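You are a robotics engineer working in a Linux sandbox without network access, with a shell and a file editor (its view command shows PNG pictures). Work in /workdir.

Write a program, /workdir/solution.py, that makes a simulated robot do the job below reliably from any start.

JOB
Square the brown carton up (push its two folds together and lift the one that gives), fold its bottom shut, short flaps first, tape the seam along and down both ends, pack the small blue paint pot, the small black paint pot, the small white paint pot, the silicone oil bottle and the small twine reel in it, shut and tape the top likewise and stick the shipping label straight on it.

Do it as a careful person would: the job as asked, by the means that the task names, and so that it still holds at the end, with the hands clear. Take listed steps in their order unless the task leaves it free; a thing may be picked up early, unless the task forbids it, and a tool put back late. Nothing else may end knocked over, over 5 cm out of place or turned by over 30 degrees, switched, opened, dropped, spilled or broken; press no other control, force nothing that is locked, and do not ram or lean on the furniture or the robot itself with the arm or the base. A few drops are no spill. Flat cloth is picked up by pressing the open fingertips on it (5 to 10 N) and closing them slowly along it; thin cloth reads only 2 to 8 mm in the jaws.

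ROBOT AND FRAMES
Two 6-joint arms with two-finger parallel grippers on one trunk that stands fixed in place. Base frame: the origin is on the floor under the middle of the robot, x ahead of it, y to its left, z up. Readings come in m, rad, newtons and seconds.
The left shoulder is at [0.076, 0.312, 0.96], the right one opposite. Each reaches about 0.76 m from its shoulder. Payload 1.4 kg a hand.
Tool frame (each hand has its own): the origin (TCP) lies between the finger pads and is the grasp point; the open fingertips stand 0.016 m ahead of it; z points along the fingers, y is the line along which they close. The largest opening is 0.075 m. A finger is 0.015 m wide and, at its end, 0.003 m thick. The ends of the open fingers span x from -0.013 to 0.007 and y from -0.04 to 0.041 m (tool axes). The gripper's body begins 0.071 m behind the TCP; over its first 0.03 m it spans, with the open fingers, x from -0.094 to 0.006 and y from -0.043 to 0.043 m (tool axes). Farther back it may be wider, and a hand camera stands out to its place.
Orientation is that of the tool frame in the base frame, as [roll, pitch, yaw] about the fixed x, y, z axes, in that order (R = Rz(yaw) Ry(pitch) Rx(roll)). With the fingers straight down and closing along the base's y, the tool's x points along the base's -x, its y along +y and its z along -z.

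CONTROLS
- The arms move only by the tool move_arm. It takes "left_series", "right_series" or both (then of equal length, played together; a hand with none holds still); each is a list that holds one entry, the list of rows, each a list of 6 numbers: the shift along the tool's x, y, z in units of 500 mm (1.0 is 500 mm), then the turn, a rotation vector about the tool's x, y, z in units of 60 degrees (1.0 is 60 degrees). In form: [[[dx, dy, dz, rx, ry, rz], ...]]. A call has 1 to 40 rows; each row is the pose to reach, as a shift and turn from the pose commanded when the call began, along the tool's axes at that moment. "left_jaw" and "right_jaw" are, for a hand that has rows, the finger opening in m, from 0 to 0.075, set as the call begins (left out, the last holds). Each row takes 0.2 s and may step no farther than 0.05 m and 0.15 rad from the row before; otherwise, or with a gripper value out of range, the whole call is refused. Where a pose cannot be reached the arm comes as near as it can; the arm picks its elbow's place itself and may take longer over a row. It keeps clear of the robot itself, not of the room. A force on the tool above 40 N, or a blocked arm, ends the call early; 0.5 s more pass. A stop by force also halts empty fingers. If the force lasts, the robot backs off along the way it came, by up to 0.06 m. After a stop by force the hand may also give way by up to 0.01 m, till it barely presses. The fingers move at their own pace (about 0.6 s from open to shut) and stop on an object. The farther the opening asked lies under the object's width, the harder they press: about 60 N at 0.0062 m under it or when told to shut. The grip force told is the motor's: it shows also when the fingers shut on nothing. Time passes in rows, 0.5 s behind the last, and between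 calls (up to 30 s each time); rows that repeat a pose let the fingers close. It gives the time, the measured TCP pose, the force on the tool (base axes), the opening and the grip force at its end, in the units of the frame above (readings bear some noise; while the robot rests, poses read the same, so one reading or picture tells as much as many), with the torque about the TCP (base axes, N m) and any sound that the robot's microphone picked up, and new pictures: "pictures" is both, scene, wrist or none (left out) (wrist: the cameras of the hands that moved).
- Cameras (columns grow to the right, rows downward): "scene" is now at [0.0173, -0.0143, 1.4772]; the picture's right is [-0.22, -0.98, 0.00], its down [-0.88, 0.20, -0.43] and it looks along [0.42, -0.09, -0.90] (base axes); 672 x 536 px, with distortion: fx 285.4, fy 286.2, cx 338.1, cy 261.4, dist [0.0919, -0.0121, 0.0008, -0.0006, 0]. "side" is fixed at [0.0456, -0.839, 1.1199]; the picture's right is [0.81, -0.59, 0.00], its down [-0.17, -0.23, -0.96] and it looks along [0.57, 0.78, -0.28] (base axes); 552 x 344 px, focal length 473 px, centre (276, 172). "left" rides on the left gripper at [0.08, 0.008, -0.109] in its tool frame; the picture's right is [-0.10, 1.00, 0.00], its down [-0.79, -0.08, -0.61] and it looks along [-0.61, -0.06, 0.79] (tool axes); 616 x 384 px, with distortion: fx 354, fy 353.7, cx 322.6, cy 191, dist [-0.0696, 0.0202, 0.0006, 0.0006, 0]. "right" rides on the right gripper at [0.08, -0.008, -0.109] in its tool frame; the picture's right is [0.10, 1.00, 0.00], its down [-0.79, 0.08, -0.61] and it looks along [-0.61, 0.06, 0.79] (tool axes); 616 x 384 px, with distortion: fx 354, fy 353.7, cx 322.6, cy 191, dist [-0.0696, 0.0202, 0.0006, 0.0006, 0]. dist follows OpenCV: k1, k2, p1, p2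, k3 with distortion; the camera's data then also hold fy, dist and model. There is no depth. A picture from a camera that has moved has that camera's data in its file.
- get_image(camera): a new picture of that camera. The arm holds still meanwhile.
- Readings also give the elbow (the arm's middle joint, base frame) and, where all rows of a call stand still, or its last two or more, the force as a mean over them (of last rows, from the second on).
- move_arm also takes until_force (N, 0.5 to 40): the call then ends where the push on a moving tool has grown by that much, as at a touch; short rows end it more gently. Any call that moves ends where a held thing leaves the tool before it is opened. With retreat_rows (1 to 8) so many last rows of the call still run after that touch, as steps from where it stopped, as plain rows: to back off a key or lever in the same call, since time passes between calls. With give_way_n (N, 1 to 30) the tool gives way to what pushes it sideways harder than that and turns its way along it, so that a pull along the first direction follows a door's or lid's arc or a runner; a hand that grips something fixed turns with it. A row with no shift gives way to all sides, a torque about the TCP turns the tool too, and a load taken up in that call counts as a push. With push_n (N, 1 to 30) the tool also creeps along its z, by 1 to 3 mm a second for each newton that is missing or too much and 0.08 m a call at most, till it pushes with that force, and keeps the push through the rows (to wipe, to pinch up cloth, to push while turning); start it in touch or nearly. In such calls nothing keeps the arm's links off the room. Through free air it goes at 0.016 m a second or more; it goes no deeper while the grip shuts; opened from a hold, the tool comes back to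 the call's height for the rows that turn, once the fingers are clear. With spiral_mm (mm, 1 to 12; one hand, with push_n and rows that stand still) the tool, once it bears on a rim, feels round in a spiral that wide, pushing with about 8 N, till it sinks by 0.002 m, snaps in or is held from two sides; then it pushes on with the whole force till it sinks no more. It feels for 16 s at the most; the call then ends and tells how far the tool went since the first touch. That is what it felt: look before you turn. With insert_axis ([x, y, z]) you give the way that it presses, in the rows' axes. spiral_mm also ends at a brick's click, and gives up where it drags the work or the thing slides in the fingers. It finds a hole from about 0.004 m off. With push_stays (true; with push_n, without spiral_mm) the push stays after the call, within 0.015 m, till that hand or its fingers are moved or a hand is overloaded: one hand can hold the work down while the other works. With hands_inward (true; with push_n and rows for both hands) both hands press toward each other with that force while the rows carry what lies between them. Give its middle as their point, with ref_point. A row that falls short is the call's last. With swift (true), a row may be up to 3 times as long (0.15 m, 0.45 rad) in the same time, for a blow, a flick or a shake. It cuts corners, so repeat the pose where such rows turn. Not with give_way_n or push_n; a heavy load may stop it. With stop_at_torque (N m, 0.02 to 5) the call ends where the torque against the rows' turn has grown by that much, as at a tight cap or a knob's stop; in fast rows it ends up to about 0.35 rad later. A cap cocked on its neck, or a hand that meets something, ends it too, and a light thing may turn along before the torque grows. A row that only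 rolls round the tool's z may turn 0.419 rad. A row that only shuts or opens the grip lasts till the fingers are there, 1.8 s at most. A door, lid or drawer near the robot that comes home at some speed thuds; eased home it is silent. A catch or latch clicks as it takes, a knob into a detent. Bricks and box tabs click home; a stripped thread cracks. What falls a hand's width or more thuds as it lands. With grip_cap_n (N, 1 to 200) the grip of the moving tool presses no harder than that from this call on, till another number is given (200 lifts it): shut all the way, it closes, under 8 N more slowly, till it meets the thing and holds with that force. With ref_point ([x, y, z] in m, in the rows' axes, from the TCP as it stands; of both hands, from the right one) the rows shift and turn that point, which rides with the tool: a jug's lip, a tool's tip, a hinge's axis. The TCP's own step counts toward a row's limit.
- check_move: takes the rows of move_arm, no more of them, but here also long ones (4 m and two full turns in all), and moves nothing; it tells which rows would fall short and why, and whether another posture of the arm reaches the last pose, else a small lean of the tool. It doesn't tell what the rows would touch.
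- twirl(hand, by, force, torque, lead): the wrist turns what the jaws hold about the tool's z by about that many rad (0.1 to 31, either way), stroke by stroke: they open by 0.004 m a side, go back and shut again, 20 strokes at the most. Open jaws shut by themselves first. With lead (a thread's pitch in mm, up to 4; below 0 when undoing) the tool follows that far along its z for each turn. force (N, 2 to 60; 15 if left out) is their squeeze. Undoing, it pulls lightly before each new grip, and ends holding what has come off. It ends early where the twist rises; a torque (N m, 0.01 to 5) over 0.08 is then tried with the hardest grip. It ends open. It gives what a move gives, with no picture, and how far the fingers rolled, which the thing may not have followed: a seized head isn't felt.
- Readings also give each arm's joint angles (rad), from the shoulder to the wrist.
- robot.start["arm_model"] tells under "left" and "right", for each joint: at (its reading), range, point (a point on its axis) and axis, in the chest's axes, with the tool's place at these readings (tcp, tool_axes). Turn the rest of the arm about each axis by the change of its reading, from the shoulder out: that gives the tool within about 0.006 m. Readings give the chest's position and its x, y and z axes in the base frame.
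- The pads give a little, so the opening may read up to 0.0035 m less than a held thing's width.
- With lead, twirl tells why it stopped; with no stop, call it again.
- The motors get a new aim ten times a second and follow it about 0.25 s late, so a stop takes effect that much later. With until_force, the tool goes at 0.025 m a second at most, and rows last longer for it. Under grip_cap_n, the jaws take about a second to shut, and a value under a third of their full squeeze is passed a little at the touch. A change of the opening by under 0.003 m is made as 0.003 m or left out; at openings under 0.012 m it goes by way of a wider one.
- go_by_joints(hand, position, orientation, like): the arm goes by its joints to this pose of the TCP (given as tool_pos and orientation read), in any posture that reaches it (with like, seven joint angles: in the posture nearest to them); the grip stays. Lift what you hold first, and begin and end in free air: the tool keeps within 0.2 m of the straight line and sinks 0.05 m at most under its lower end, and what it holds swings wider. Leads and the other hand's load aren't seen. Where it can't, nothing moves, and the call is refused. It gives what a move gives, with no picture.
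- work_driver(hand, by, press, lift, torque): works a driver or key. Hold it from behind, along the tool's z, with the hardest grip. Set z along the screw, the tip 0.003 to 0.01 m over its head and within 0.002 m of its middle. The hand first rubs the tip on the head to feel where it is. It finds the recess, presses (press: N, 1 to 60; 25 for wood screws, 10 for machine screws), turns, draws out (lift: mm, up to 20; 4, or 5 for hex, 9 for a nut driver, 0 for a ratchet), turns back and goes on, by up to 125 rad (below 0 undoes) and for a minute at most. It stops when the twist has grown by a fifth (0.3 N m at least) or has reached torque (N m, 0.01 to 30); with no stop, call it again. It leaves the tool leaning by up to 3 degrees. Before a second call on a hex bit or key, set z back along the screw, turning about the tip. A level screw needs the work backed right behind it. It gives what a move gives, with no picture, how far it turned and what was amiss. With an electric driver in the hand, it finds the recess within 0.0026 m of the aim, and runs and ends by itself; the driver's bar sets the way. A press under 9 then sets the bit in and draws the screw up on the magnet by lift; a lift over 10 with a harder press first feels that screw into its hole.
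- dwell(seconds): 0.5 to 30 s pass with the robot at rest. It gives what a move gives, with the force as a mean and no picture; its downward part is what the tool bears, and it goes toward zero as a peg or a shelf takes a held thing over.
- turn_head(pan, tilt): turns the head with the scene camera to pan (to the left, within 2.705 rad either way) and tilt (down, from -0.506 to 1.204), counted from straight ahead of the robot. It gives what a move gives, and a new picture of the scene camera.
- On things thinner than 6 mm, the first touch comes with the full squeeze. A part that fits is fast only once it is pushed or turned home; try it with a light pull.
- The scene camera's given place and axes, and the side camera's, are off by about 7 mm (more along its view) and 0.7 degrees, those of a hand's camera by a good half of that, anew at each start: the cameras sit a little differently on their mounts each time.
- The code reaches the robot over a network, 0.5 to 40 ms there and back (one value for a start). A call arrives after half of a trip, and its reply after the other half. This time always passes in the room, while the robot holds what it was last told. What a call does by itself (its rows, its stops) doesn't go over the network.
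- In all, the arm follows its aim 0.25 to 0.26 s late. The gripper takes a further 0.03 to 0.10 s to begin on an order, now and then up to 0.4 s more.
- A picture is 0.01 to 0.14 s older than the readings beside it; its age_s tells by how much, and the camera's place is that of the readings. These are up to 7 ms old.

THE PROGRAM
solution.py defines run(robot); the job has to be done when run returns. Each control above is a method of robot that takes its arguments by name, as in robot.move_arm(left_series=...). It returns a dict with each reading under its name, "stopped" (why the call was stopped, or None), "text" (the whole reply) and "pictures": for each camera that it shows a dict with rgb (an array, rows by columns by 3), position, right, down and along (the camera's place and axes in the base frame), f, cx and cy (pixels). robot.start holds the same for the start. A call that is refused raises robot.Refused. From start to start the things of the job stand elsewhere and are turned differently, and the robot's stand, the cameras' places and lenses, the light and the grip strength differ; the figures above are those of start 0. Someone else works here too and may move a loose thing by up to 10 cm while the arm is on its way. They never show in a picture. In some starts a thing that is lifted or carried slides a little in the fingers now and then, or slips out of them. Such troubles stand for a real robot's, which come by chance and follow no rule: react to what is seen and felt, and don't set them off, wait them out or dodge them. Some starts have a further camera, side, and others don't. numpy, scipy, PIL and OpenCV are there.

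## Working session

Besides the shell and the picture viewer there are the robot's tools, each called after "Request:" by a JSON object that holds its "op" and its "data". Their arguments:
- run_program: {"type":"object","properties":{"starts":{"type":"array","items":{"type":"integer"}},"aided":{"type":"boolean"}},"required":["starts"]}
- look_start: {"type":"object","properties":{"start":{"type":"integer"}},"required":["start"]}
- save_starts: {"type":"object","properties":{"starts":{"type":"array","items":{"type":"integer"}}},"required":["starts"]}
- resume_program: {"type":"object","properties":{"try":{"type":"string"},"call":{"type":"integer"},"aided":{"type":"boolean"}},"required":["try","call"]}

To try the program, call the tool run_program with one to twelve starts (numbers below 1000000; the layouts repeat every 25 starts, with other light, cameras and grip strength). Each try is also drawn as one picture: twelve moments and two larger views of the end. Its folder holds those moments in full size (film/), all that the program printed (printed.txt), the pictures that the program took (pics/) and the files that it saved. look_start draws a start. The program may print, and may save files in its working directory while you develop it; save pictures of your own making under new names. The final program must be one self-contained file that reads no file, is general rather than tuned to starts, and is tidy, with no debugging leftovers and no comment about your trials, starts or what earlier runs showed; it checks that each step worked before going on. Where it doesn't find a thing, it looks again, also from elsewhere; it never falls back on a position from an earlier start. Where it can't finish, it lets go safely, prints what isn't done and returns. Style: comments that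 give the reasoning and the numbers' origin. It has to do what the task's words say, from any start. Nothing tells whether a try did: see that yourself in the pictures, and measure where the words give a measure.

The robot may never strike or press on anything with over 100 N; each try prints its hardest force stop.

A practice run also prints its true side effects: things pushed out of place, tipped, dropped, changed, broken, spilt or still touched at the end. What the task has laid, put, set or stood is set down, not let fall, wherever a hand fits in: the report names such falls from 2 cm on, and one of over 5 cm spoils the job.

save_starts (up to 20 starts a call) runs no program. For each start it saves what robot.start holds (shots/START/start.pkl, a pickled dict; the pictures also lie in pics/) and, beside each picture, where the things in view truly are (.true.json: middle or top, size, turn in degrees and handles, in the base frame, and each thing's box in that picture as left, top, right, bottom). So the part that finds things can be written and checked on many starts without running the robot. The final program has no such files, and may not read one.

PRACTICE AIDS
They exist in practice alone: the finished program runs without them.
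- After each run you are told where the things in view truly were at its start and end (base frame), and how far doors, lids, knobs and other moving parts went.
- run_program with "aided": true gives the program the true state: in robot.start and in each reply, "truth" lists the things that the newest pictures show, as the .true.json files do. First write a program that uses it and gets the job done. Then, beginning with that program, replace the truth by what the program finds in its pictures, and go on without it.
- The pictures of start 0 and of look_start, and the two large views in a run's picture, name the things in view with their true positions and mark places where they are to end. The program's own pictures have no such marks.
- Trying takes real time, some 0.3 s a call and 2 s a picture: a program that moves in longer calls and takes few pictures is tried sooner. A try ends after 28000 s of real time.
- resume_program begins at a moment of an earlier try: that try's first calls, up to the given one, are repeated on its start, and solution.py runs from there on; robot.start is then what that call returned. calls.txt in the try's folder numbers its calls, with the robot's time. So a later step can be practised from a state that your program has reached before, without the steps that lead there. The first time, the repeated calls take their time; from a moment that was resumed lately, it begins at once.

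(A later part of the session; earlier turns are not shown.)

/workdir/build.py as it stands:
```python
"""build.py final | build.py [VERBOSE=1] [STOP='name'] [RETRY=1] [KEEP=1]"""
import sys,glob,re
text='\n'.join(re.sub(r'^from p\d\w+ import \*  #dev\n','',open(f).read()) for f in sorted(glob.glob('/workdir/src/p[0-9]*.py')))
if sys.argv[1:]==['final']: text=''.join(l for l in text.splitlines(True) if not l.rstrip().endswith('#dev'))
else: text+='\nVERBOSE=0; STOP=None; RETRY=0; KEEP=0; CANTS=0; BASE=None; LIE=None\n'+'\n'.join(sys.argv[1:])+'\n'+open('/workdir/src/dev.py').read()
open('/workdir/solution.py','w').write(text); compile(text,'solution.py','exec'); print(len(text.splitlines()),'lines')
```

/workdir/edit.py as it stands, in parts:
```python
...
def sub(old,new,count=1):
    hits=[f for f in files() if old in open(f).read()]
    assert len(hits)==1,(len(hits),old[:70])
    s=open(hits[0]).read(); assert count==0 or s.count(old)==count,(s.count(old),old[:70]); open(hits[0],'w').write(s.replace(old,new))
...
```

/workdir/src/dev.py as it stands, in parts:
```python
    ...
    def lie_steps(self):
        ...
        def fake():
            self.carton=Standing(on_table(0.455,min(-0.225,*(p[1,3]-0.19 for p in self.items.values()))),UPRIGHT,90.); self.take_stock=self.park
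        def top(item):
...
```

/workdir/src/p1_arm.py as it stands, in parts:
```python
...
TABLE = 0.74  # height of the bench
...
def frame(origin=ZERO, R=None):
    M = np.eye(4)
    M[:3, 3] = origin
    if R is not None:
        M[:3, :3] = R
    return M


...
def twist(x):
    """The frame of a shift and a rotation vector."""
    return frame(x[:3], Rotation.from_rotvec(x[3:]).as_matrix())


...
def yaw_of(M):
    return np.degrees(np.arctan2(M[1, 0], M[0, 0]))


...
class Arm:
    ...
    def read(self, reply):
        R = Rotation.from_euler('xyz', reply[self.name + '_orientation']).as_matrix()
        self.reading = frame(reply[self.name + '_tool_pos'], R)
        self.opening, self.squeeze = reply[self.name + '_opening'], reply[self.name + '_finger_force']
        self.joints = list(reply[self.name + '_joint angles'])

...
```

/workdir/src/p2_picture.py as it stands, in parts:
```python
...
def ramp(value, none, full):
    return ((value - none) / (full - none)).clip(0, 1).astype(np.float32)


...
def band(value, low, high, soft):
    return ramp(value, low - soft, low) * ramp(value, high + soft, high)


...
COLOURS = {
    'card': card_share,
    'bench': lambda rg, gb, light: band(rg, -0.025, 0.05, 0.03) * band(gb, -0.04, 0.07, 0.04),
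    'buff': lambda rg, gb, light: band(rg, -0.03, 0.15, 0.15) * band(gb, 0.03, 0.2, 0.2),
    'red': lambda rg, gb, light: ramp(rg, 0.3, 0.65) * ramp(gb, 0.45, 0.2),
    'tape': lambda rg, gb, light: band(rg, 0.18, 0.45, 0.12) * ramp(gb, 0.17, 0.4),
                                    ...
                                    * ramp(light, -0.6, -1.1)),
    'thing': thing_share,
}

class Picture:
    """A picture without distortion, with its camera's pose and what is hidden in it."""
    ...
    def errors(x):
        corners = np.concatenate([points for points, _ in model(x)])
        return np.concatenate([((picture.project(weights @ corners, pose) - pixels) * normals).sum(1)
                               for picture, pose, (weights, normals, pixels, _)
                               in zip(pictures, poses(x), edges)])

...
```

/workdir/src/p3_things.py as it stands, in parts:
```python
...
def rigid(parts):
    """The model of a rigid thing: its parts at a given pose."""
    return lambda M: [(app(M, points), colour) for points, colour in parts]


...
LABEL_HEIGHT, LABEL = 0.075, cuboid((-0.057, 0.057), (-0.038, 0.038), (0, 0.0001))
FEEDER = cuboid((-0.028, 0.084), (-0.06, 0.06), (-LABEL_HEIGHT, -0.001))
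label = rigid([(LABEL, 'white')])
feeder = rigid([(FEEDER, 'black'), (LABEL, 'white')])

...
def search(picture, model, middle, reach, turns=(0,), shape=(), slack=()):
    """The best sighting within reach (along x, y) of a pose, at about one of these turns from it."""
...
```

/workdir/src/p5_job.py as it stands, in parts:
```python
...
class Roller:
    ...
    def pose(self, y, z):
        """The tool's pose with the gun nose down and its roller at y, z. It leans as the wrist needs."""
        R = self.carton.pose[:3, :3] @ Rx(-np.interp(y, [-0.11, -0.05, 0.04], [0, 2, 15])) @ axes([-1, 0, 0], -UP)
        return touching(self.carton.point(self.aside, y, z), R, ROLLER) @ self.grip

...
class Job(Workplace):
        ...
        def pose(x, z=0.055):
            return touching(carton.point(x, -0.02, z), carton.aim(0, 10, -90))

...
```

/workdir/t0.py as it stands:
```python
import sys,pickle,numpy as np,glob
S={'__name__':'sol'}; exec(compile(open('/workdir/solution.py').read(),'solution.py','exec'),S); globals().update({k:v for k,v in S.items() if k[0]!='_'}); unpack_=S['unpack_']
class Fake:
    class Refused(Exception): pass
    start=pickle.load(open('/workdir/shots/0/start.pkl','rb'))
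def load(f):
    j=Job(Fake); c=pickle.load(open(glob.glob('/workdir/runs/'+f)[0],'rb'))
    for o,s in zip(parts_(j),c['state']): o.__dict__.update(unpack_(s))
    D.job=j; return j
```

```bash
cd /workdir; sed -n 1,620p src/p5_job.py
```

```text
from p4_bench import *  #dev

# ---------------------------------------------------------------------------------------------
# The job's steps
# ---------------------------------------------------------------------------------------------

TRIES = 6
FLAT_FOLDS = HALF_LENGTH, -HALF_LENGTH - 2 * HALF_WIDTH  # y of the flat carton's two folds

ITEM_JAW, ITEM_GRIP = 0.07, 20  # that force carries the items and dents none
# The right hand packs with its camera to the right and raised. In the carton's right half that
# stays above the right flap. For each item: x, y in the carton and the hand's lean from the wall.
PACKING_AIM = aim(0, 9, 180)
SLOTS = (0.044, -0.076, 14), (-0.044, -0.076, -14), (0.044, -0.01, 14), (-0.01, -0.041, 0), (-0.045, -0.006, -14)
LABEL_ASIDE = -0.022  # on the near half of the top, as the card on the bench shows it


class Roller:
    """Guides the gun's roller in the plane of the seam: y along it, z up from the upper creases.

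    Tape sticks only under 3 N or more, and 8 N on a wall slide the held carton. The force readings are too
    rough for that, so the joints' springs are set for the force, with their friction allowed for.
    """
    TOP = CARD + ROLLER_RADIUS

    def __init__(self, arm, carton, grip, aside):
        self.arm, self.carton, self.grip, self.aside, self.part = arm, carton, grip, aside, app(inv(grip), ROLLER)
        self.last, self.friction, self.steering = arm.angles, np.zeros(6), np.zeros(3)

    def pose(self, y, z):
        """The tool's pose with the gun nose down and its roller at y, z. It leans as the wrist needs."""
        R = self.carton.pose[:3, :3] @ Rx(-np.interp(y, [-0.11, -0.05, 0.04], [0, 2, 15])) @ axes([-1, 0, 0], -UP)
        return touching(self.carton.point(self.aside, y, z), R, ROLLER) @ self.grip

    @property
    def place(self):
        return app(inv(self.carton.pose), app(self.arm.pose, self.part)) - [self.aside, 0, self.carton.rim]

    def move(self, y, z, push=ZERO):
        """One step toward y, z: with this push along it, and steered by the last miss across it."""
        arm, pose, normal = self.arm, self.pose(y, z), push / max(np.linalg.norm(push), 1e-9)
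        angles = arm.solve(pose)[0]
        self.friction += (abs(angles - self.last) / 0.008).clip(0, 1) * (np.sign(angles - self.last) * FRICTION
                                                                         - self.friction)
        self.last = angles
        self.steering -= 0.4 * normal * (normal @ self.steering)
        force = self.carton.pose[:3, :3] @ (push + self.steering)
        before = arm.rig.heard.count('rip')  #dev
        arm.rig.play({arm: [arm.target(pose, force, self.part, self.friction / SERVO)]}, 0.008)
        miss = self.place - [0, y, z]
        print(f'({normal[1] + normal[2]:.0f}', *(self.place * 1000).round().astype(int), end='r' * (arm.rig.heard.count('rip') - before) + ') ') if VERBOSE else 0  #dev
        if np.abs(miss).max() > 0.045:
            raise Trouble('the roller has lost the carton')
        self.steering = (self.steering - 80 * (miss - normal * (normal @ miss))).clip(-3, 3)

    def climb(self, z):
        """Set the tape on the right wall at z and roll up it on to the top. Returns y at the wall."""
        push, self.last = np.array([0, 6.0, 0]), self.arm.angles
        for share in (0.5, 1, 1):
            self.move(self.place[1], z, share * push)
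        wall = self.place[1]
        if abs(wall + HALF_LENGTH + ROLLER_RADIUS) > 0.025:
            raise Trouble('the roller does not meet the wall')
        while self.place[2] < -0.014 and z < 0.01:
            z += 0.01 if z < -0.025 else 0.005
            self.move(wall, z, push)
            wall += (self.place[1] - wall).clip(-0.004, 0.004) / 2
        # Pushed over the edge it would spring ahead by 10 mm for each newton, so it is lifted round.
        for ahead, z in ((0, z), (0, 0.012), (0.004, self.TOP + 0.01), (0.024, self.TOP + 0.012)):
            self.move(wall + ahead, z)
        for _ in range(4):
            # It bears safely once its axle is 13 mm in from the edge.
            if self.place[1] < wall + ROLLER_RADIUS + 0.013:
                self.move(wall + 0.03, self.TOP + 0.012)
        for push in (4, 8):
            self.move(max(self.place[1], wall + 0.032), self.TOP, -push * UP)
        return wall

    def run(self, end):
        start = self.place[1]
        for y in np.linspace(start, end, 2 + int(abs(end - start) / 0.014))[1:]:
            if self.place[2] < 0:
                raise Trouble('the roller has run off the top')
            self.move(y, self.place[2], -8 * UP)


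class Job(Workplace):
    def __init__(self, robot):
        super().__init__(robot)
        self.flat_goal = self.home = self.in_hand = self.taken_at = None
        self.turning = False  # while the carton is being turned over
        self.misses = 0  # how often the present step has gone wrong
        # The roller has to be within 15 mm of the seam. Pressed down, it runs 12 mm nearer than it is aimed;
        # where a strip has not taken, the next one is aimed 8 mm to one side, then to the other.
        self.asides = [0.012, 0.02, 0.004]

    # ----- Squaring up -----

    def lean_at_fold(self, arm, flat):
        """How a hand best leans (heading, tilt, roll) with its fingertips at its fold, and the merit.

        The hands lean outward by about 45 degrees, so that the walls can rise between them, and
        they should face the folds as squarely as their reach allows.
        """
        boxes = self.clutter('carton')
        if arm is self.left:
            y, best = FLAT_FOLDS[0] + 0.011, (-75, 42)
            leans = itertools.product(range(-90, -29, 10), range(30, 61, 6), (-90, 90))
            boxes.append(block(flat, WALL + 2 * FLAP, 2 * HALF_LENGTH, 2 * HALF_WIDTH))
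        else:
            y, best = FLAT_FOLDS[1] - 0.017, (62, 45)
            leans = itertools.product((26, 35, 44, 53, 62, 75), (38, 45), (90, -90))
        return arm.choose(leans, lambda lean: [touching(app(flat, [0, y, z]), flat[:3, :3] @ aim(*lean))
                                               for z in (0, 0.04)], boxes, behind=0,
                          cost=lambda lean: abs(lean[0] - best[0]) / 600 + abs(lean[1] - best[1]) / 300)

    def make_room(self):
        """Lay the gun out of the way, and choose where the carton is squared and where it stands."""
        self.park()
        if self.gun_rest is None:
            self.gun_rest = self.rest_for_gun()
        self.move_gun(self.gun_rest)

        def cost(flat):
            # The fingertips need bare bench at both folds; the items' mat goes up to 0.055 m beyond them.
            edge = min(app(flat, [0, y, 0])[0] for y in FLAT_FOLDS) - self.edge - 0.04
            mat = min(block(flat, WALL + 2 * FLAP, 2 * HALF_LENGTH, 1).distance(pose[:3, 3])
                      for pose in self.items.values()) - 0.07
            # Standing the carton up is easiest from x = 0.49, y = -0.18; nearer, the trunk is in the way.
            return (np.interp(flat[0, 3], [0.4, 0.43, 0.49, 0.52], [0.25, 0.05, 0, 0.03]) - 20 * min(0, edge, mat)
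                    + 0.2 * abs(flat[1, 3] + 0.18) + abs(yaw_of(flat)) / 600)

        places, least = itertools.product(np.arange(0.4, 0.53, 0.03), np.arange(-0.36, -0.17, 0.015),
                                          range(-20, 21, 10)), np.inf
        for flat in sorted((on_table(*place) for place in places if place[0] > self.edge + 0.08), key=cost):
            if cost(flat) < least:
                # The left hand counts more: it could knock an item over, the right one only nudge the gun.
                total = cost(flat) - 2 * self.lean_at_fold(self.left, flat)[1] - self.lean_at_fold(self.right, flat)[1]
                if total < least:
                    self.flat_goal, least = flat, total
        # Both hands reach all of the carton at y = -0.225. To turn, it needs a circle of 0.132 m beside the mat.
        y = min(-0.225, *(pose[1, 3] - 0.19 for pose in self.items.values()))
        # Farther to the right it has to stand nearer, for the left hand's reach.
        self.home = on_table(max(np.interp(y, [-0.29, -0.225], [0.41, 0.455]), self.edge + 0.092), y, 4)
        while self.feeder_box().distance(self.home[:3, 3] + [0.02, 0, 0.03]) < 0.15:
            self.home[1, 3] -= 0.005
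        if VERBOSE: print('  rest', self.gun_rest[:2, 3].round(2), round(yaw_of(self.gun_rest)), 'flat', self.flat_goal[:2, 3], round(yaw_of(self.flat_goal)), *[(self.lean_at_fold(a, self.flat_goal)[0], np.round(a.chosen, 3)) for a in self.rig.arms], 'home', self.home[:2, 3].round(3))  #dev

    def carry_gun(self, place):
        """One move toward a place; where the wrist cannot turn the gun that far, it is laid down part turned."""
        roll = max((0, 180, 90, -90), key=lambda roll: self.gun[2, :3] @ Rx(roll)[:, 2])
        # A gun that stands is set down leaning by 45 degrees, well past its balance, to settle on its proper side.
        over, down = frame(R=Rx(roll)), {0: frame(), 180: OVER, 90: frame(UP * 0.045, Rx(-45)),
                                         -90: frame(UP * 0.02, Rx(45))}[roll]
        goals = [place] + [self.gun_home @ frame(ROLL, Rz(by)) @ frame(-ROLL) for by in range(-120, 121, 30)]

        def taking(grip, lean):
            # A lean across the fingers gains reach; as they shut, the handle rocks into line with them.
            return over @ frame(UP * abs(lean) / 7000, Rx(lean)) @ grip

        def poses(grip, lean, goal):
            return [moved(pose, UP * z) for pose in (self.gun @ taking(grip, lean), goal @ down @ over @ grip)
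                    for z in (0, 0.07)]

        # Where it stands, the backs of the fingers would shut on its steel plate, so they take it farther back.
        grips = [frame([-0.022 * (abs(roll) == 90), 0, 0]) @ grip for grip in PLAIN_GRIPS] + TURNED_GRIPS
        grip, lean, goal = self.right.choose(
            itertools.product(grips, (0, 12, -12, 24, -24, 35, -35), goals),
            lambda way: poses(*way), self.clutter('gun', 'handle'),
            cost=lambda way: abs(way[1]) / 100 + apart(way[2], place) + np.linalg.norm(turn_between(way[2], place)) / 10)[0]
        print('   carry', roll, lean, np.round(grip[0, [0, 2]], 2), goal[:2, 3], round(yaw_of(goal)), np.round(self.right.chosen, 2))  #dev
        if self.gun_is_far() and (abs(lean) > 12 or spare(self.right.solve(poses(grip, lean, goal)[:2])).min() < 0.02):
            return self.draw_gun_near()
        self.take_gun(taking(grip, lean))
        self.hold_gun(over @ grip)
        self.put_gun(goal @ down)

    def gun_is_far(self):
        """Whether its roll lies clearly farther from the shoulder than where it was found."""
        now, home = (np.linalg.norm((app(pose, ROLL) - SHOULDER * [1, -1, 1])[:2]) for pose in (self.gun, self.gun_home))
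        return now > min(home + 0.04, 0.52)

    def draw_gun_near(self):
        """Slide the gun up to 0.12 m nearer, with the fingertips pressed on its roll, over its centre of gravity."""
        arm, top = self.right, app(self.gun, ROLL) + UP * (0.025 if abs(self.gun[2, 2]) > 0.5 else 0.053)
        way = [max(self.edge + 0.13, 0.4), -0.56, top[2]] - top
        way *= min(1, 0.12 / np.linalg.norm(way))

        def fingers(tilt, shift):
            return touching(top + shift, aim(arm.heading(top), tilt), HEEL)

        tilt = arm.choose((15, 25, 35, 45), lambda tilt: [fingers(tilt, UP * 0.05), fingers(tilt, way)],
                          cost=lambda tilt: tilt / 1000)[0]
        print('   draw', tilt, way.round(3), np.round(arm.chosen, 2))  #dev
        arm.travel(fingers(tilt, UP * 0.05), self.clutter(), 0.045)
        arm.lead([fingers(tilt, UP * z) for z in (0.03, 0.012, 0)])
        # The bench's friction is half of the push and of the gun's weight.
        push = 6 * unit(way) - 9 * UP
        arm.go(fingers(tilt, ZERO), push=-9 * UP, part=HEEL, step=0.01)
        arm.go(fingers(tilt, way), push=push, part=HEEL, step=0.012)
        print('   drawn', (app(arm.pose, HEEL) - top).round(3))  #dev
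        arm.go(arm.pose, moved(arm.pose, UP * 0.06), step=0.015)
        self.gun = moved(self.gun, way)

    def turn_gun_over(self):
        """Hang the gun by its handle's end, so loosely that it swivels, and lay it down the other way.

        Returns False if the hand cannot do that where the gun lies.
        """
        arm, start, end = self.right, self.gun @ OVER, -0.038

        def way_up(side, tilt, back, by):
            # It is 0.284 m from there to the nose, which drags over the bench.
            hanging = moved(start @ frame([0.15, 0, 0], Rz(by)) @ handle_grip(side, 40, 0, 0.26),
                            Rz(arm.heading(start[:3, 3])) @ [-back, 0, 0])
            return [start @ handle_grip(side, tilt, end), start @ handle_grip(side, tilt, end, 0.1), hanging]

        def way_down(side, place, tilt):
            return [place @ handle_grip(side, lean, end + ahead, up)
                    for lean, ahead, up in ((40, 0.1, 0.25), (40, 0.02, 0.11), (tilt, 0, 0.04), (tilt, 0, 0))]

        up, merit = arm.choose(itertools.product((-1, 1), (0, 12, 24, -12, -24), (0, 0.05, 0.1), range(-40, 41, 20)),
                               lambda way: way_up(*way), cost=lambda way: abs(way[1]) / 1000 + way[2] / 2 + abs(way[3]) / 1000)
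        print('   up', up, round(merit, 2), np.round(arm.chosen, 2))  #dev
        if merit < -0.25:
            return False
        places = [self.gun_home @ frame(ROLL, Rz(by)) @ frame(-ROLL) for by in range(-30, 91, 15)]
        down = arm.choose(itertools.product([-up[0]], places, (12, 24)), lambda way: way_down(*way), self.clutter('gun', 'handle'),
                          cost=lambda way: apart(way[1], self.gun_home) / 2)[0]
        print('   down', down[1][:2, 3], round(yaw_of(down[1])), down[2], np.round(arm.chosen, 2))  #dev
        if not hasattr(arm.rig.robot, 'move_arm'): return way_up(*up), way_down(*down)  #dev
        self.take_gun(inv(self.gun) @ way_up(*up)[0], force=LOOSE)
        arm.load = Load(weight=GUN_WEIGHT)
        arm.go(way_up(*up)[-1], step=0.015)
        trace_gun('hanging')  #dev
        # Held fast, it swings through with the hand, till its nose points down at the other side.
        arm.grip(0, FULL_GRIP)
        arm.travel(way_down(*down)[0], self.clutter())
        trace_gun('swung')  #dev
        self.feel_gun()
        arm.go(way_down(*down)[1], step=0.015)
        trace_gun('touched')  #dev
        arm.grip(0, LOOSE)
        arm.load, self.grip, self.gun = Load(), None, down[1]
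        arm.lead(way_down(*down)[2:], step=0.012)
        trace_gun('down')  #dev
        arm.grip(0.06)
        arm.go(moved(arm.pose, UP * 0.09))
        return True

    def move_gun(self, place):
        for moves in itertools.count():
            self.park()
            self.locate_gun()
            if apart(self.gun, place) < 0.025 and np.linalg.norm(turn_between(self.gun, place)) < np.radians(8):
                return
< truncated lines 257-337 >
...lf.lying) @ left.pose, TIP)[1] - FLAT_FOLDS[0] - 0.003
            self.lying = moved(self.lying, inward * max(given, 0))
            right.lead([at_wall(angle, 0.15)], 5, step=0.012)
        trace('85', self.lying)  #dev
        # If it has only tilted up, the folds are still 0.365 m apart instead of 0.27 m.
        if np.linalg.norm(app(left.pose, TIP) - app(right.pose, TIP)) > 0.305:
            right.go(*[at_wall(angle, 0.16) for angle in (55, 30, 5)], step=0.015)
            raise Trouble('the carton has tilted instead of opening')
        # The creases spring back by 45 degrees, so they are opened that much too far. There the
        # left hand is in the way; a press on the fold keeps the carton from sliding without it.
        right.go(at_wall(90, 0.157), push=2 * inward - 9 * UP, step=0.012)
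        trace('top', self.lying)  #dev
        left.go(at_left(0.02, 0.05), at_left(0.06, 0.17), step=0.02)
        self.park(left)
        trace('free', self.lying)  #dev
        right.go(*[at_wall(angle, 0.157) for angle in (105, 120, 135)], push=-9 * UP, step=0.012)
        trace('over', self.lying)  #dev
        # On the way back 4 N balance the creases' spring, which would else shoot the carton aside.
        right.go(*[at_wall(angle, 0.157) for angle in (125, 110, 98)], push=-4 * UP, step=0.015)
        trace('back', self.lying)  #dev
        right.go(at_wall(90, 0.175), at_wall(88, 0.23), step=0.012)
        trace('off', self.lying)  #dev

    def square_up(self):
        if self.carton is not None or self.square > 68:
            return
        # Half opened, it need not be pressed flat again, unless it has slid too near the items.
        if self.square < 18 or self.lean_at_fold(self.left, self.lying)[1] < -0.15:
            self.slide_flat()
        self.push_folds()
        self.square = 80.0
        self.park()
        self.locate_lying()
        if self.square < 68:
            raise Trouble('the carton is not square')

    def set_up(self):
        self.square_up()
        if self.carton is None:
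            self.stand_up()

    def stand_up(self):
        """Pinch the upper one of the near flaps and tip the lying carton over its far edge."""
        arm, hold = self.right, FLAP - 0.022  # from the flap's crease to the pinch
        taped = self.far_flaps.any()
        beyond = CARD if taped else FLAP
        goal = self.home @ frame([-HALF_WIDTH, 0, 0])
        goal[0, 3] = max(goal[0, 3], self.edge + 0.07)

        def pinch(slant, pulled, angle, tilt, raised=0.0):
            """For the carton pulled that far to its goal and tipped by angle, with the flap raised."""
            start = self.lying @ frame([WALL / 2 + beyond, -2 * HALF_WIDTH * np.cos(np.radians(self.square)), 0])
            edge = blend(start, goal, pulled)
            crease = edge @ frame(R=Ry(angle)) @ frame([-WALL - beyond, 0, 2 * HALF_WIDTH + 0.002], Ry(raised))
            return frame(app(crease, [-hold, 0, 0]), edge[:3, :3] @ aim(0, tilt, 90) @ Ry(slant))

        def way_in(tilt, slant):
            # The lower finger comes down behind the flap's edge and then slips under it.
            pose, back = pinch(slant, 0, 0, tilt), self.lying[:3, :3] @ [-0.04, 0, 0]
            return [moved(pose, back + UP * 0.05), moved(pose, back), pose]

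        def way_up(tilt, slant):
            # The far edge trails behind up to the angle at which the carton balances on it: 59 degrees,
            # or 38 with that end shut.
            stages = ((1, 24, 54), (1, 36, 44)) if taped else ((0.6, 36, 42), (1, 45, 24))
            return [pinch(slant, *stage, 12 if taped else 15) for stage in ((0.05, 18, min(tilt + 4, 68)), *stages)]

        def way_over(tilt, slant):
            return [pinch(slant, 1, angle, min(tilt, max(84 - angle, 24))) for angle in (48, 60, 75, 92)]

        # The hand may slant in the flap's plane, which keeps the wrist off the trunk.
        tilt, slant = arm.choose(itertools.product((70, 62, 54, 46), range(-30, 31, 10)),
                                 lambda lean: way_in(*lean) + way_up(*lean) + way_over(*lean), opening=0.06,
                                 cost=lambda lean: abs(lean[1]) / 500 - lean[0] / 400)[0]
        if VERBOSE: print('   tilt', tilt, slant, np.round(arm.chosen, 3))  #dev
        self.approach(self.locate_lying, lambda: arm.travel(way_in(tilt, slant)[0], self.clutter(), 0.06))
        arm.lead(way_in(tilt, slant), 4)
        # The flap has to line up with the fingers as they shut, or they press the carton flat.
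        arm.go(pinch(slant, 0, 0, tilt, 78 - tilt), jaw=0.02, step=0.01)
        if not 0.001 < arm.grip(0, FULL_GRIP) < 0.006:
            raise Trouble('the fingers missed the flap')
        for pose in way_up(tilt, slant):
            arm.go(pose)
            trace('tip', goal)  #dev
        # Between loose fingers the edge bears on the bench again, and they steer the carton over it.
        arm.grip(0.02)
        arm.go(*way_over(tilt, slant), step=0.02)
        trace('up', goal)  #dev
        arm.grip(0.06)
        arm.go(moved(arm.pose, UP * 0.06), step=0.02)
        self.carton = Standing(goal @ frame([HALF_WIDTH, 0, 0]), UPRIGHT if taped else BOTTOM_UP, self.square)
        self.park()
        self.locate_carton()

    # ----- The flaps -----

    def hover_over(self, arm, pose_of, jaw=0.0):
        """Bring a hand over a pose on the carton."""
        self.approach(self.locate_carton, lambda: arm.travel(moved(pose_of(), UP * 0.035), self.clutter(), jaw))

    def spread_near_flap(self):
        """Turning over can leave it leaning in: 5 degrees are not to be seen, but stop the short flaps."""
        arm, carton = self.right, self.carton

        def pose(x, z=0.055):
            return touching(carton.point(x, -0.02, z), carton.aim(0, 10, -90))

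        self.hover_over(arm, lambda: pose(0, 0.07))
        # That bends it out by 18 degrees, of which about half stay.
        arm.lead([pose(x) for x in (0, -0.05, -0.088, -0.088)], 4)
        trace('spread', carton.pose)  #dev
        arm.go(pose(-0.04), pose(-0.03, 0.12))
        carton.flaps[NEAR] = -5

    def pinch_flap(self, side):
        """Pinch an upright flap with slanting fingers, which bends it in by 45 degrees.

        A mere push would slide the carton. Returns the hand's pose for any angle of the flap.
        """
        arm, carton = self.right, self.carton

        def pinching(way, angle, hand=None):
            slant, roll, place = way
            return frame(app(carton.flap(side, angle), [0, place, FLAP - 0.015]),
                         carton.flap(side, hand or angle)[:3, :3] @ Rx(slant) @ aim(0, 0, roll))

        def poses(way):
            astride = pinching(way, carton.flaps[side] + 14, 45)
            return [moved(astride, UP * 0.07), astride, pinching(way, 45), pinching(way, 75 if side == FAR else 45)]

        # The far flap is taken from the right, clear of the near flap and of the left hand.
        ways = (itertools.product((35, 40, 45, 50), [90], [-0.08]) if side == FAR else
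                itertools.product(range(-40, 41, 10), (-90, 90), np.arange(-3, 4) * 0.01))
        plates = carton.plates(carton.pose, carton.square, *carton.flaps)
        way = arm.choose(ways, poses, [] if side == FAR else plates[:3 * side + 1] + plates[3 * side + 2:], 0.06,
                         cost=lambda way: -way[0] / 1000 if side == FAR else abs(way[0]) / 1000 + abs(way[2]) / 2)[0]
        if VERBOSE: print('   way', side, way, np.round(arm.chosen, 3))  #dev
        self.approach(self.locate_carton, lambda: arm.travel(poses(way)[0], self.clutter(), 0.07))
        over, astride, bent, _ = poses(way)
        arm.lead([blend(over, astride, 0.6), astride], 4)
        for share, jaw in ((0.4, 0.04), (0.8, 0.02), (1, 0.004)):
            arm.lead([blend(astride, bent, share)], 4, jaw=jaw)
        trace(f'bent {arm.squeeze}', carton.pose)  #dev
        carton.flaps[side] = 45
        return lambda angle, hand=None: pinching(way, angle, hand)

    def release_flap(self, side, pinching, rest):
        """Let a pinched flap spring back to its rest, and draw the fingers off it without a touch."""
        arm, loose = self.right, pinching(rest, 45)
        arm.go(pinching(45), step=0.012)
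        arm.grip(0.03)
        arm.go(loose, jaw=0.03 + (45 - min(rest, 45)) * 0.0017, step=0.01)
        out = moved(loose, 0.05 * self.carton.flap(side, 40)[:3, 2])
        arm.go(out, moved(out, UP * 0.05), step=0.02)
        trace('left', self.carton.pose)  #dev
        self.carton.flaps[side] = rest

    def start_flap(self, side):
        """Bend a short flap in so far that it can be pressed down from above."""
        if self.carton.flaps[side] < 12:
            if side == LEFT and self.carton.rim == UPRIGHT or self.misses:
                self.spread_near_flap()
            self.release_flap(side, self.pinch_flap(side), STARTED)
            # On its way in between the long flaps it has pulled the carton halfway square.
            self.carton.square = (self.carton.square + 90) / 2

    def crease_flap(self, side):
        """Fold a short flap on down into the carton, so far that it springs back only to shut."""
        arm, carton, k = self.right, self.carton, 1 if side == LEFT else -1

        def shape(angle):
            # On its way down between the long walls the flap pulls the carton square.
            return Standing(carton.pose, carton.rim, np.interp(angle, [10, 110], [carton.square, 88]))

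        def pressing(angle):
            lean = np.interp(angle, [56, 110], [35, 0])
            R = shape(angle).flap(side)[:3, :3] @ Rz(-90 * k) @ Rx(lean * k) @ aim(0, 10)
            return shape(angle).folding(side, angle, R, 0.033 * k, edges=OPEN_EDGE * [1, k, 1])

        self.start_flap(side)
        angles = carton.way_down(side, 56)
        self.hover_over(arm, lambda: pressing(angles[0]), 0.075)
        arm.lead([moved(pressing(angles[0]), UP * 0.012), *map(pressing, angles)], 9)
        trace('56', carton.pose)  #dev
        if arm.pose[2, 3] > pressing(56)[2, 3] + 0.022:
            carton.flaps[side] = 0
            raise Trouble('a flap does not bend')
        arm.lead([pressing(angle) for angle in range(64, 129, 8)], 12)
        trace('128', carton.pose)  #dev
        # The other finger comes down outside the wall. 11 mm between them make 170 degrees.
        astride = touching(app(shape(128).flap(side), [-0.008, 0.033 * k, -0.036]), pressing(128)[:3, :3])
        for share in (0.25, 0.5, 0.75, 1):
            arm.lead([blend(pressing(128), astride, share)], 12, jaw=0.075 - 0.05 * share)
        arm.grip(0.011)
        caught = arm.squeeze > 0.7  # the crease pushes back with 2 N
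        trace(f'pinched {arm.squeeze}', carton.pose)  #dev
        arm.grip(0.04)
        arm.go(moved(arm.pose, UP * 0.02), jaw=0.06, step=0.01)
        arm.go(moved(arm.pose, UP * 0.12), step=0.02)
        trace('out', carton.pose)  #dev
        if not caught:
            raise Trouble('the flap has slipped past the fingers')
        carton.flaps[side], carton.square = 95, 88

    def fold(self, arm, side, poses_of):
        """Push a flap down through poses that lie 8 degrees apart, and hold it there."""
        carton, poses = self.carton, poses_of()
        arm.lead([moved(poses[0], UP * 0.012), *poses[:-7]], 10)
        trace('half', carton.pose)  #dev
        # Up to here the push is mostly sideways, and the carton may have slid by 15 mm.
        carton.flaps[side] = max(carton.flaps[side], 30)
        self.locate_carton(True, free=[])
        arm.lead(poses_of()[-7:], 12)
        trace('down', carton.pose)  #dev
        if app(arm.pose, TIP)[2] > carton.point(0, 0, 0.024)[2]:
            raise Trouble('a flap does not go down')
        carton.flaps[side] = 90

    def hold_right_flap(self):
        """Over the packed things the right flap cannot be creased, so the right hand holds it shut."""
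        carton = self.carton

        def poses():
            # At the end the hand swings round to the right, out of the near flap's way.
            first, last = frame(R=carton.aim(-40, 17, -120)), frame(R=carton.aim(35, 18, -55))
            return ([carton.folding(RIGHT, angle, first[:3, :3], 0.035) for angle in carton.way_down(RIGHT, 88)]
                    + [touching(app(carton.flap(RIGHT, angle), [0, 0.035, 0.056]), blend(first, last, share)[:3, :3])
                       for angle, share in ((92, 0.5), (96, 1))])

        self.start_flap(RIGHT)
        self.hover_over(self.right, lambda: poses()[0])
        self.fold(self.right, RIGHT, poses)

    def fold_near_flap(self):
        """The left hand folds it, while the right one holds the right flap shut or the far one still."""
        left, right, carton = self.left, self.right, self.carton

        def poses():
            return [carton.folding(NEAR, angle, carton.aim(-80, 52, -90), -0.045)
                    for angle in (*carton.way_down(NEAR, 88), 92, 92)]

        holding, pinching = carton.rim == UPRIGHT and carton.flaps[NEAR] < 25, None
        if holding:
            carton.flaps[RIGHT] = min(carton.flaps[RIGHT], SPRUNG)
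            self.hold_right_flap()
        elif carton.flaps[FAR] < FOLDED:
            pinching = self.pinch_flap(FAR)
        self.locate_carton(True, free=[left])
        way = poses()
        left.travel(moved(way[0], UP * 0.035), self.clutter(), 0)
        self.fold(left, NEAR, poses)
        left.go(way[-6], moved(way[-9], UP * 0.06), step=0.02)
        carton.flaps[NEAR] = SPRUNG
        self.park(left)
        if pinching:
            self.locate_carton(True, free=[left])
            self.fold_far_flap(pinching)
        elif holding:
            right.go(moved(right.pose, [0, -0.02, 0.12]))

    def fold_far_flap(self, pinching=None):
        pinching = pinching or self.pinch_flap(FAR)
        # At 80 degrees the lower finger meets the short flap.
        self.right.lead([pinching(angle) for angle in (56, 68, 80, 80)], 6, step=0.012)
        trace('far', self.carton.pose)  #dev
        self.right.go(pinching(62), step=0.012)
        self.release_flap(FAR, pinching, SPRUNG - 6)

    def fold_flaps(self):
        """Fold those flaps that stand open, the short ones first."""
        carton = self.carton
        steps = [(LEFT, lambda: self.crease_flap(LEFT)), (RIGHT, lambda: self.crease_flap(RIGHT)),
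                 (NEAR, self.fold_near_flap), (FAR, self.fold_far_flap)]
        for side, step in steps:
            # Over the packed things the right flap is folded together with the near one.
            if (side in carton.in_view() and carton.flaps[side] < (70 if side % 2 else FOLDED)
                    and (side != RIGHT or carton.rim == BOTTOM_UP)):
                self.place_carton(self.home, 0.035 if carton.rim == UPRIGHT or side != LEFT else 0.045)
                step()
                self.park()
                self.locate_carton()
                if carton.flaps[side] < 30:
                    raise Trouble('a flap still stands open')
```

```bash
cd /workdir; cat > /tmp/e.py <<'E'
from edit import *
sub("""    'thing': thing_share,
}""","""    'grey': lambda rg, gb, light: np.maximum(COLOURS['black'](rg, gb, light), band(rg, -0.2, -0.08, 0.06)
                                             * band(gb, -0.35, -0.15, 0.1) * ramp(light, -0.05, -0.35)),
    'thing': thing_share,
}""")
sub("feeder = rigid([(FEEDER, 'black'), (LABEL, 'white')])","feeder = rigid([(FEEDER, 'grey'), (LABEL, 'white')])  # it is black, but its top shines")
sub("self.take_stock=self.park","Job.take_stock=Job.park")
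E
PYTHONPATH=. python /tmp/e.py; python build.py VERBOSE=1 RETRY=1 LIE=2; cat > /tmp/a.py <<'E'
exec(open('t0.py').read())
import json,os
from PIL import Image
def pic(j,run,n,cam='scene'):
    s=json.load(open(f'{run}/pics/{n:03d}_{cam}.json')); s['rgb']=np.array(Image.open(f'{run}/pics/{n:03d}_{cam}.png').convert('RGB')); p=Picture(s); p.pose=p.told@twist(j.eye.errors[cam]); p.bench=j.eye.bench[cam]; return p
old=rigid([(FEEDER,'black'),(LABEL,'white')])
for r in sorted(glob.glob('runs/14[0-3]_*')):
    cs=sorted(glob.glob(r+'/ck*'))
    if not cs or int(cs[0][-8:-4])>80: continue
    j=load(cs[0][5:]); n=int(cs[0][-8:-4])
    try: p=pic(j,r,n)
    except Exception as e: print(r,e); continue
    o=[]
    for m in (old,feeder):
        s=search(p,m,frame([0.6,0.1,TABLE+LABEL_HEIGHT]),(0.2,0.3),range(-30,31,15)); o+=[round(s.share,2),round(s.score,2),((s.pose[:2,3]-j.feeder[:2,3])*1000).round(),round(yaw_of(s.pose)-yaw_of(j.feeder),1)]
    print(r,*o)
d,what,M,shape,t=pickle.load(open('runs/144_start184/see0040_005.pkl','rb')); p=object.__new__(Picture); p.__dict__.update(d)
s=search(p,feeder,frame([0.6,0.1,TABLE+LABEL_HEIGHT]),(0.2,0.3),range(-30,31,15)); print(s.share,s.score,s.pose[:3,3])
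E
python /tmp/a.py
```

```text
3057 lines
runs/141_start150 [Errno 2] No such file or directory: 'runs/141_start150/pics/037_scene.json'
runs/141_start153 [Errno 2] No such file or directory: 'runs/141_start153/pics/037_scene.json'
runs/141_start154 [Errno 2] No such file or directory: 'runs/141_start154/pics/037_scene.json'
runs/141_start159 [Errno 2] No such file or directory: 'runs/141_start159/pics/037_scene.json'
runs/141_start160 [Errno 2] No such file or directory: 'runs/141_start160/pics/037_scene.json'
runs/141_start161 [Errno 2] No such file or directory: 'runs/141_start161/pics/037_scene.json'
runs/141_start163 [Errno 2] No such file or directory: 'runs/141_start163/pics/037_scene.json'
runs/141_start164 [Errno 2] No such file or directory: 'runs/141_start164/pics/037_scene.json'
runs/141_start167 [Errno 2] No such file or directory: 'runs/141_start167/pics/037_scene.json'
runs/141_start168 [Errno 2] No such file or directory: 'runs/141_start168/pics/037_scene.json'
runs/141_start169 [Errno 2] No such file or directory: 'runs/141_start169/pics/037_scene.json'
runs/141_start170 [Errno 2] No such file or directory: 'runs/141_start170/pics/037_scene.json'
runs/142_start128 [Errno 2] No such file or directory: 'runs/142_start128/pics/057_scene.json'
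runs/143_start171 [Errno 2] No such file or directory: 'runs/143_start171/pics/037_scene.json'
runs/143_start172 [Errno 2] No such file or directory: 'runs/143_start172/pics/037_scene.json'
runs/143_start173 [Errno 2] No such file or directory: 'runs/143_start173/pics/037_scene.json'
runs/143_start174 [Errno 2] No such file or directory: 'runs/143_start174/pics/037_scene.json'
runs/143_start175 [Errno 2] No such file or directory: 'runs/143_start175/pics/037_scene.json'
runs/143_start176 [Errno 2] No such file or directory: 'runs/143_start176/pics/072_scene.json'
runs/143_start177 [Errno 2] No such file or directory: 'runs/143_start177/pics/037_scene.json'
runs/143_start178 [Errno 2] No such file or directory: 'runs/143_start178/pics/037_scene.json'
runs/143_start179 [Errno 2] No such file or directory: 'runs/143_start179/pics/037_scene.json'
runs/143_start180 [Errno 2] No such file or directory: 'runs/143_start180/pics/037_scene.json'
runs/143_start181 [Errno 2] No such file or directory: 'runs/143_start181/pics/037_scene.json'
runs/143_start182 [Errno 2] No such file or directory: 'runs/143_start182/pics/037_scene.json'
0.75 0.6307173371315002 [ 0.61  -0.019  0.815]
```

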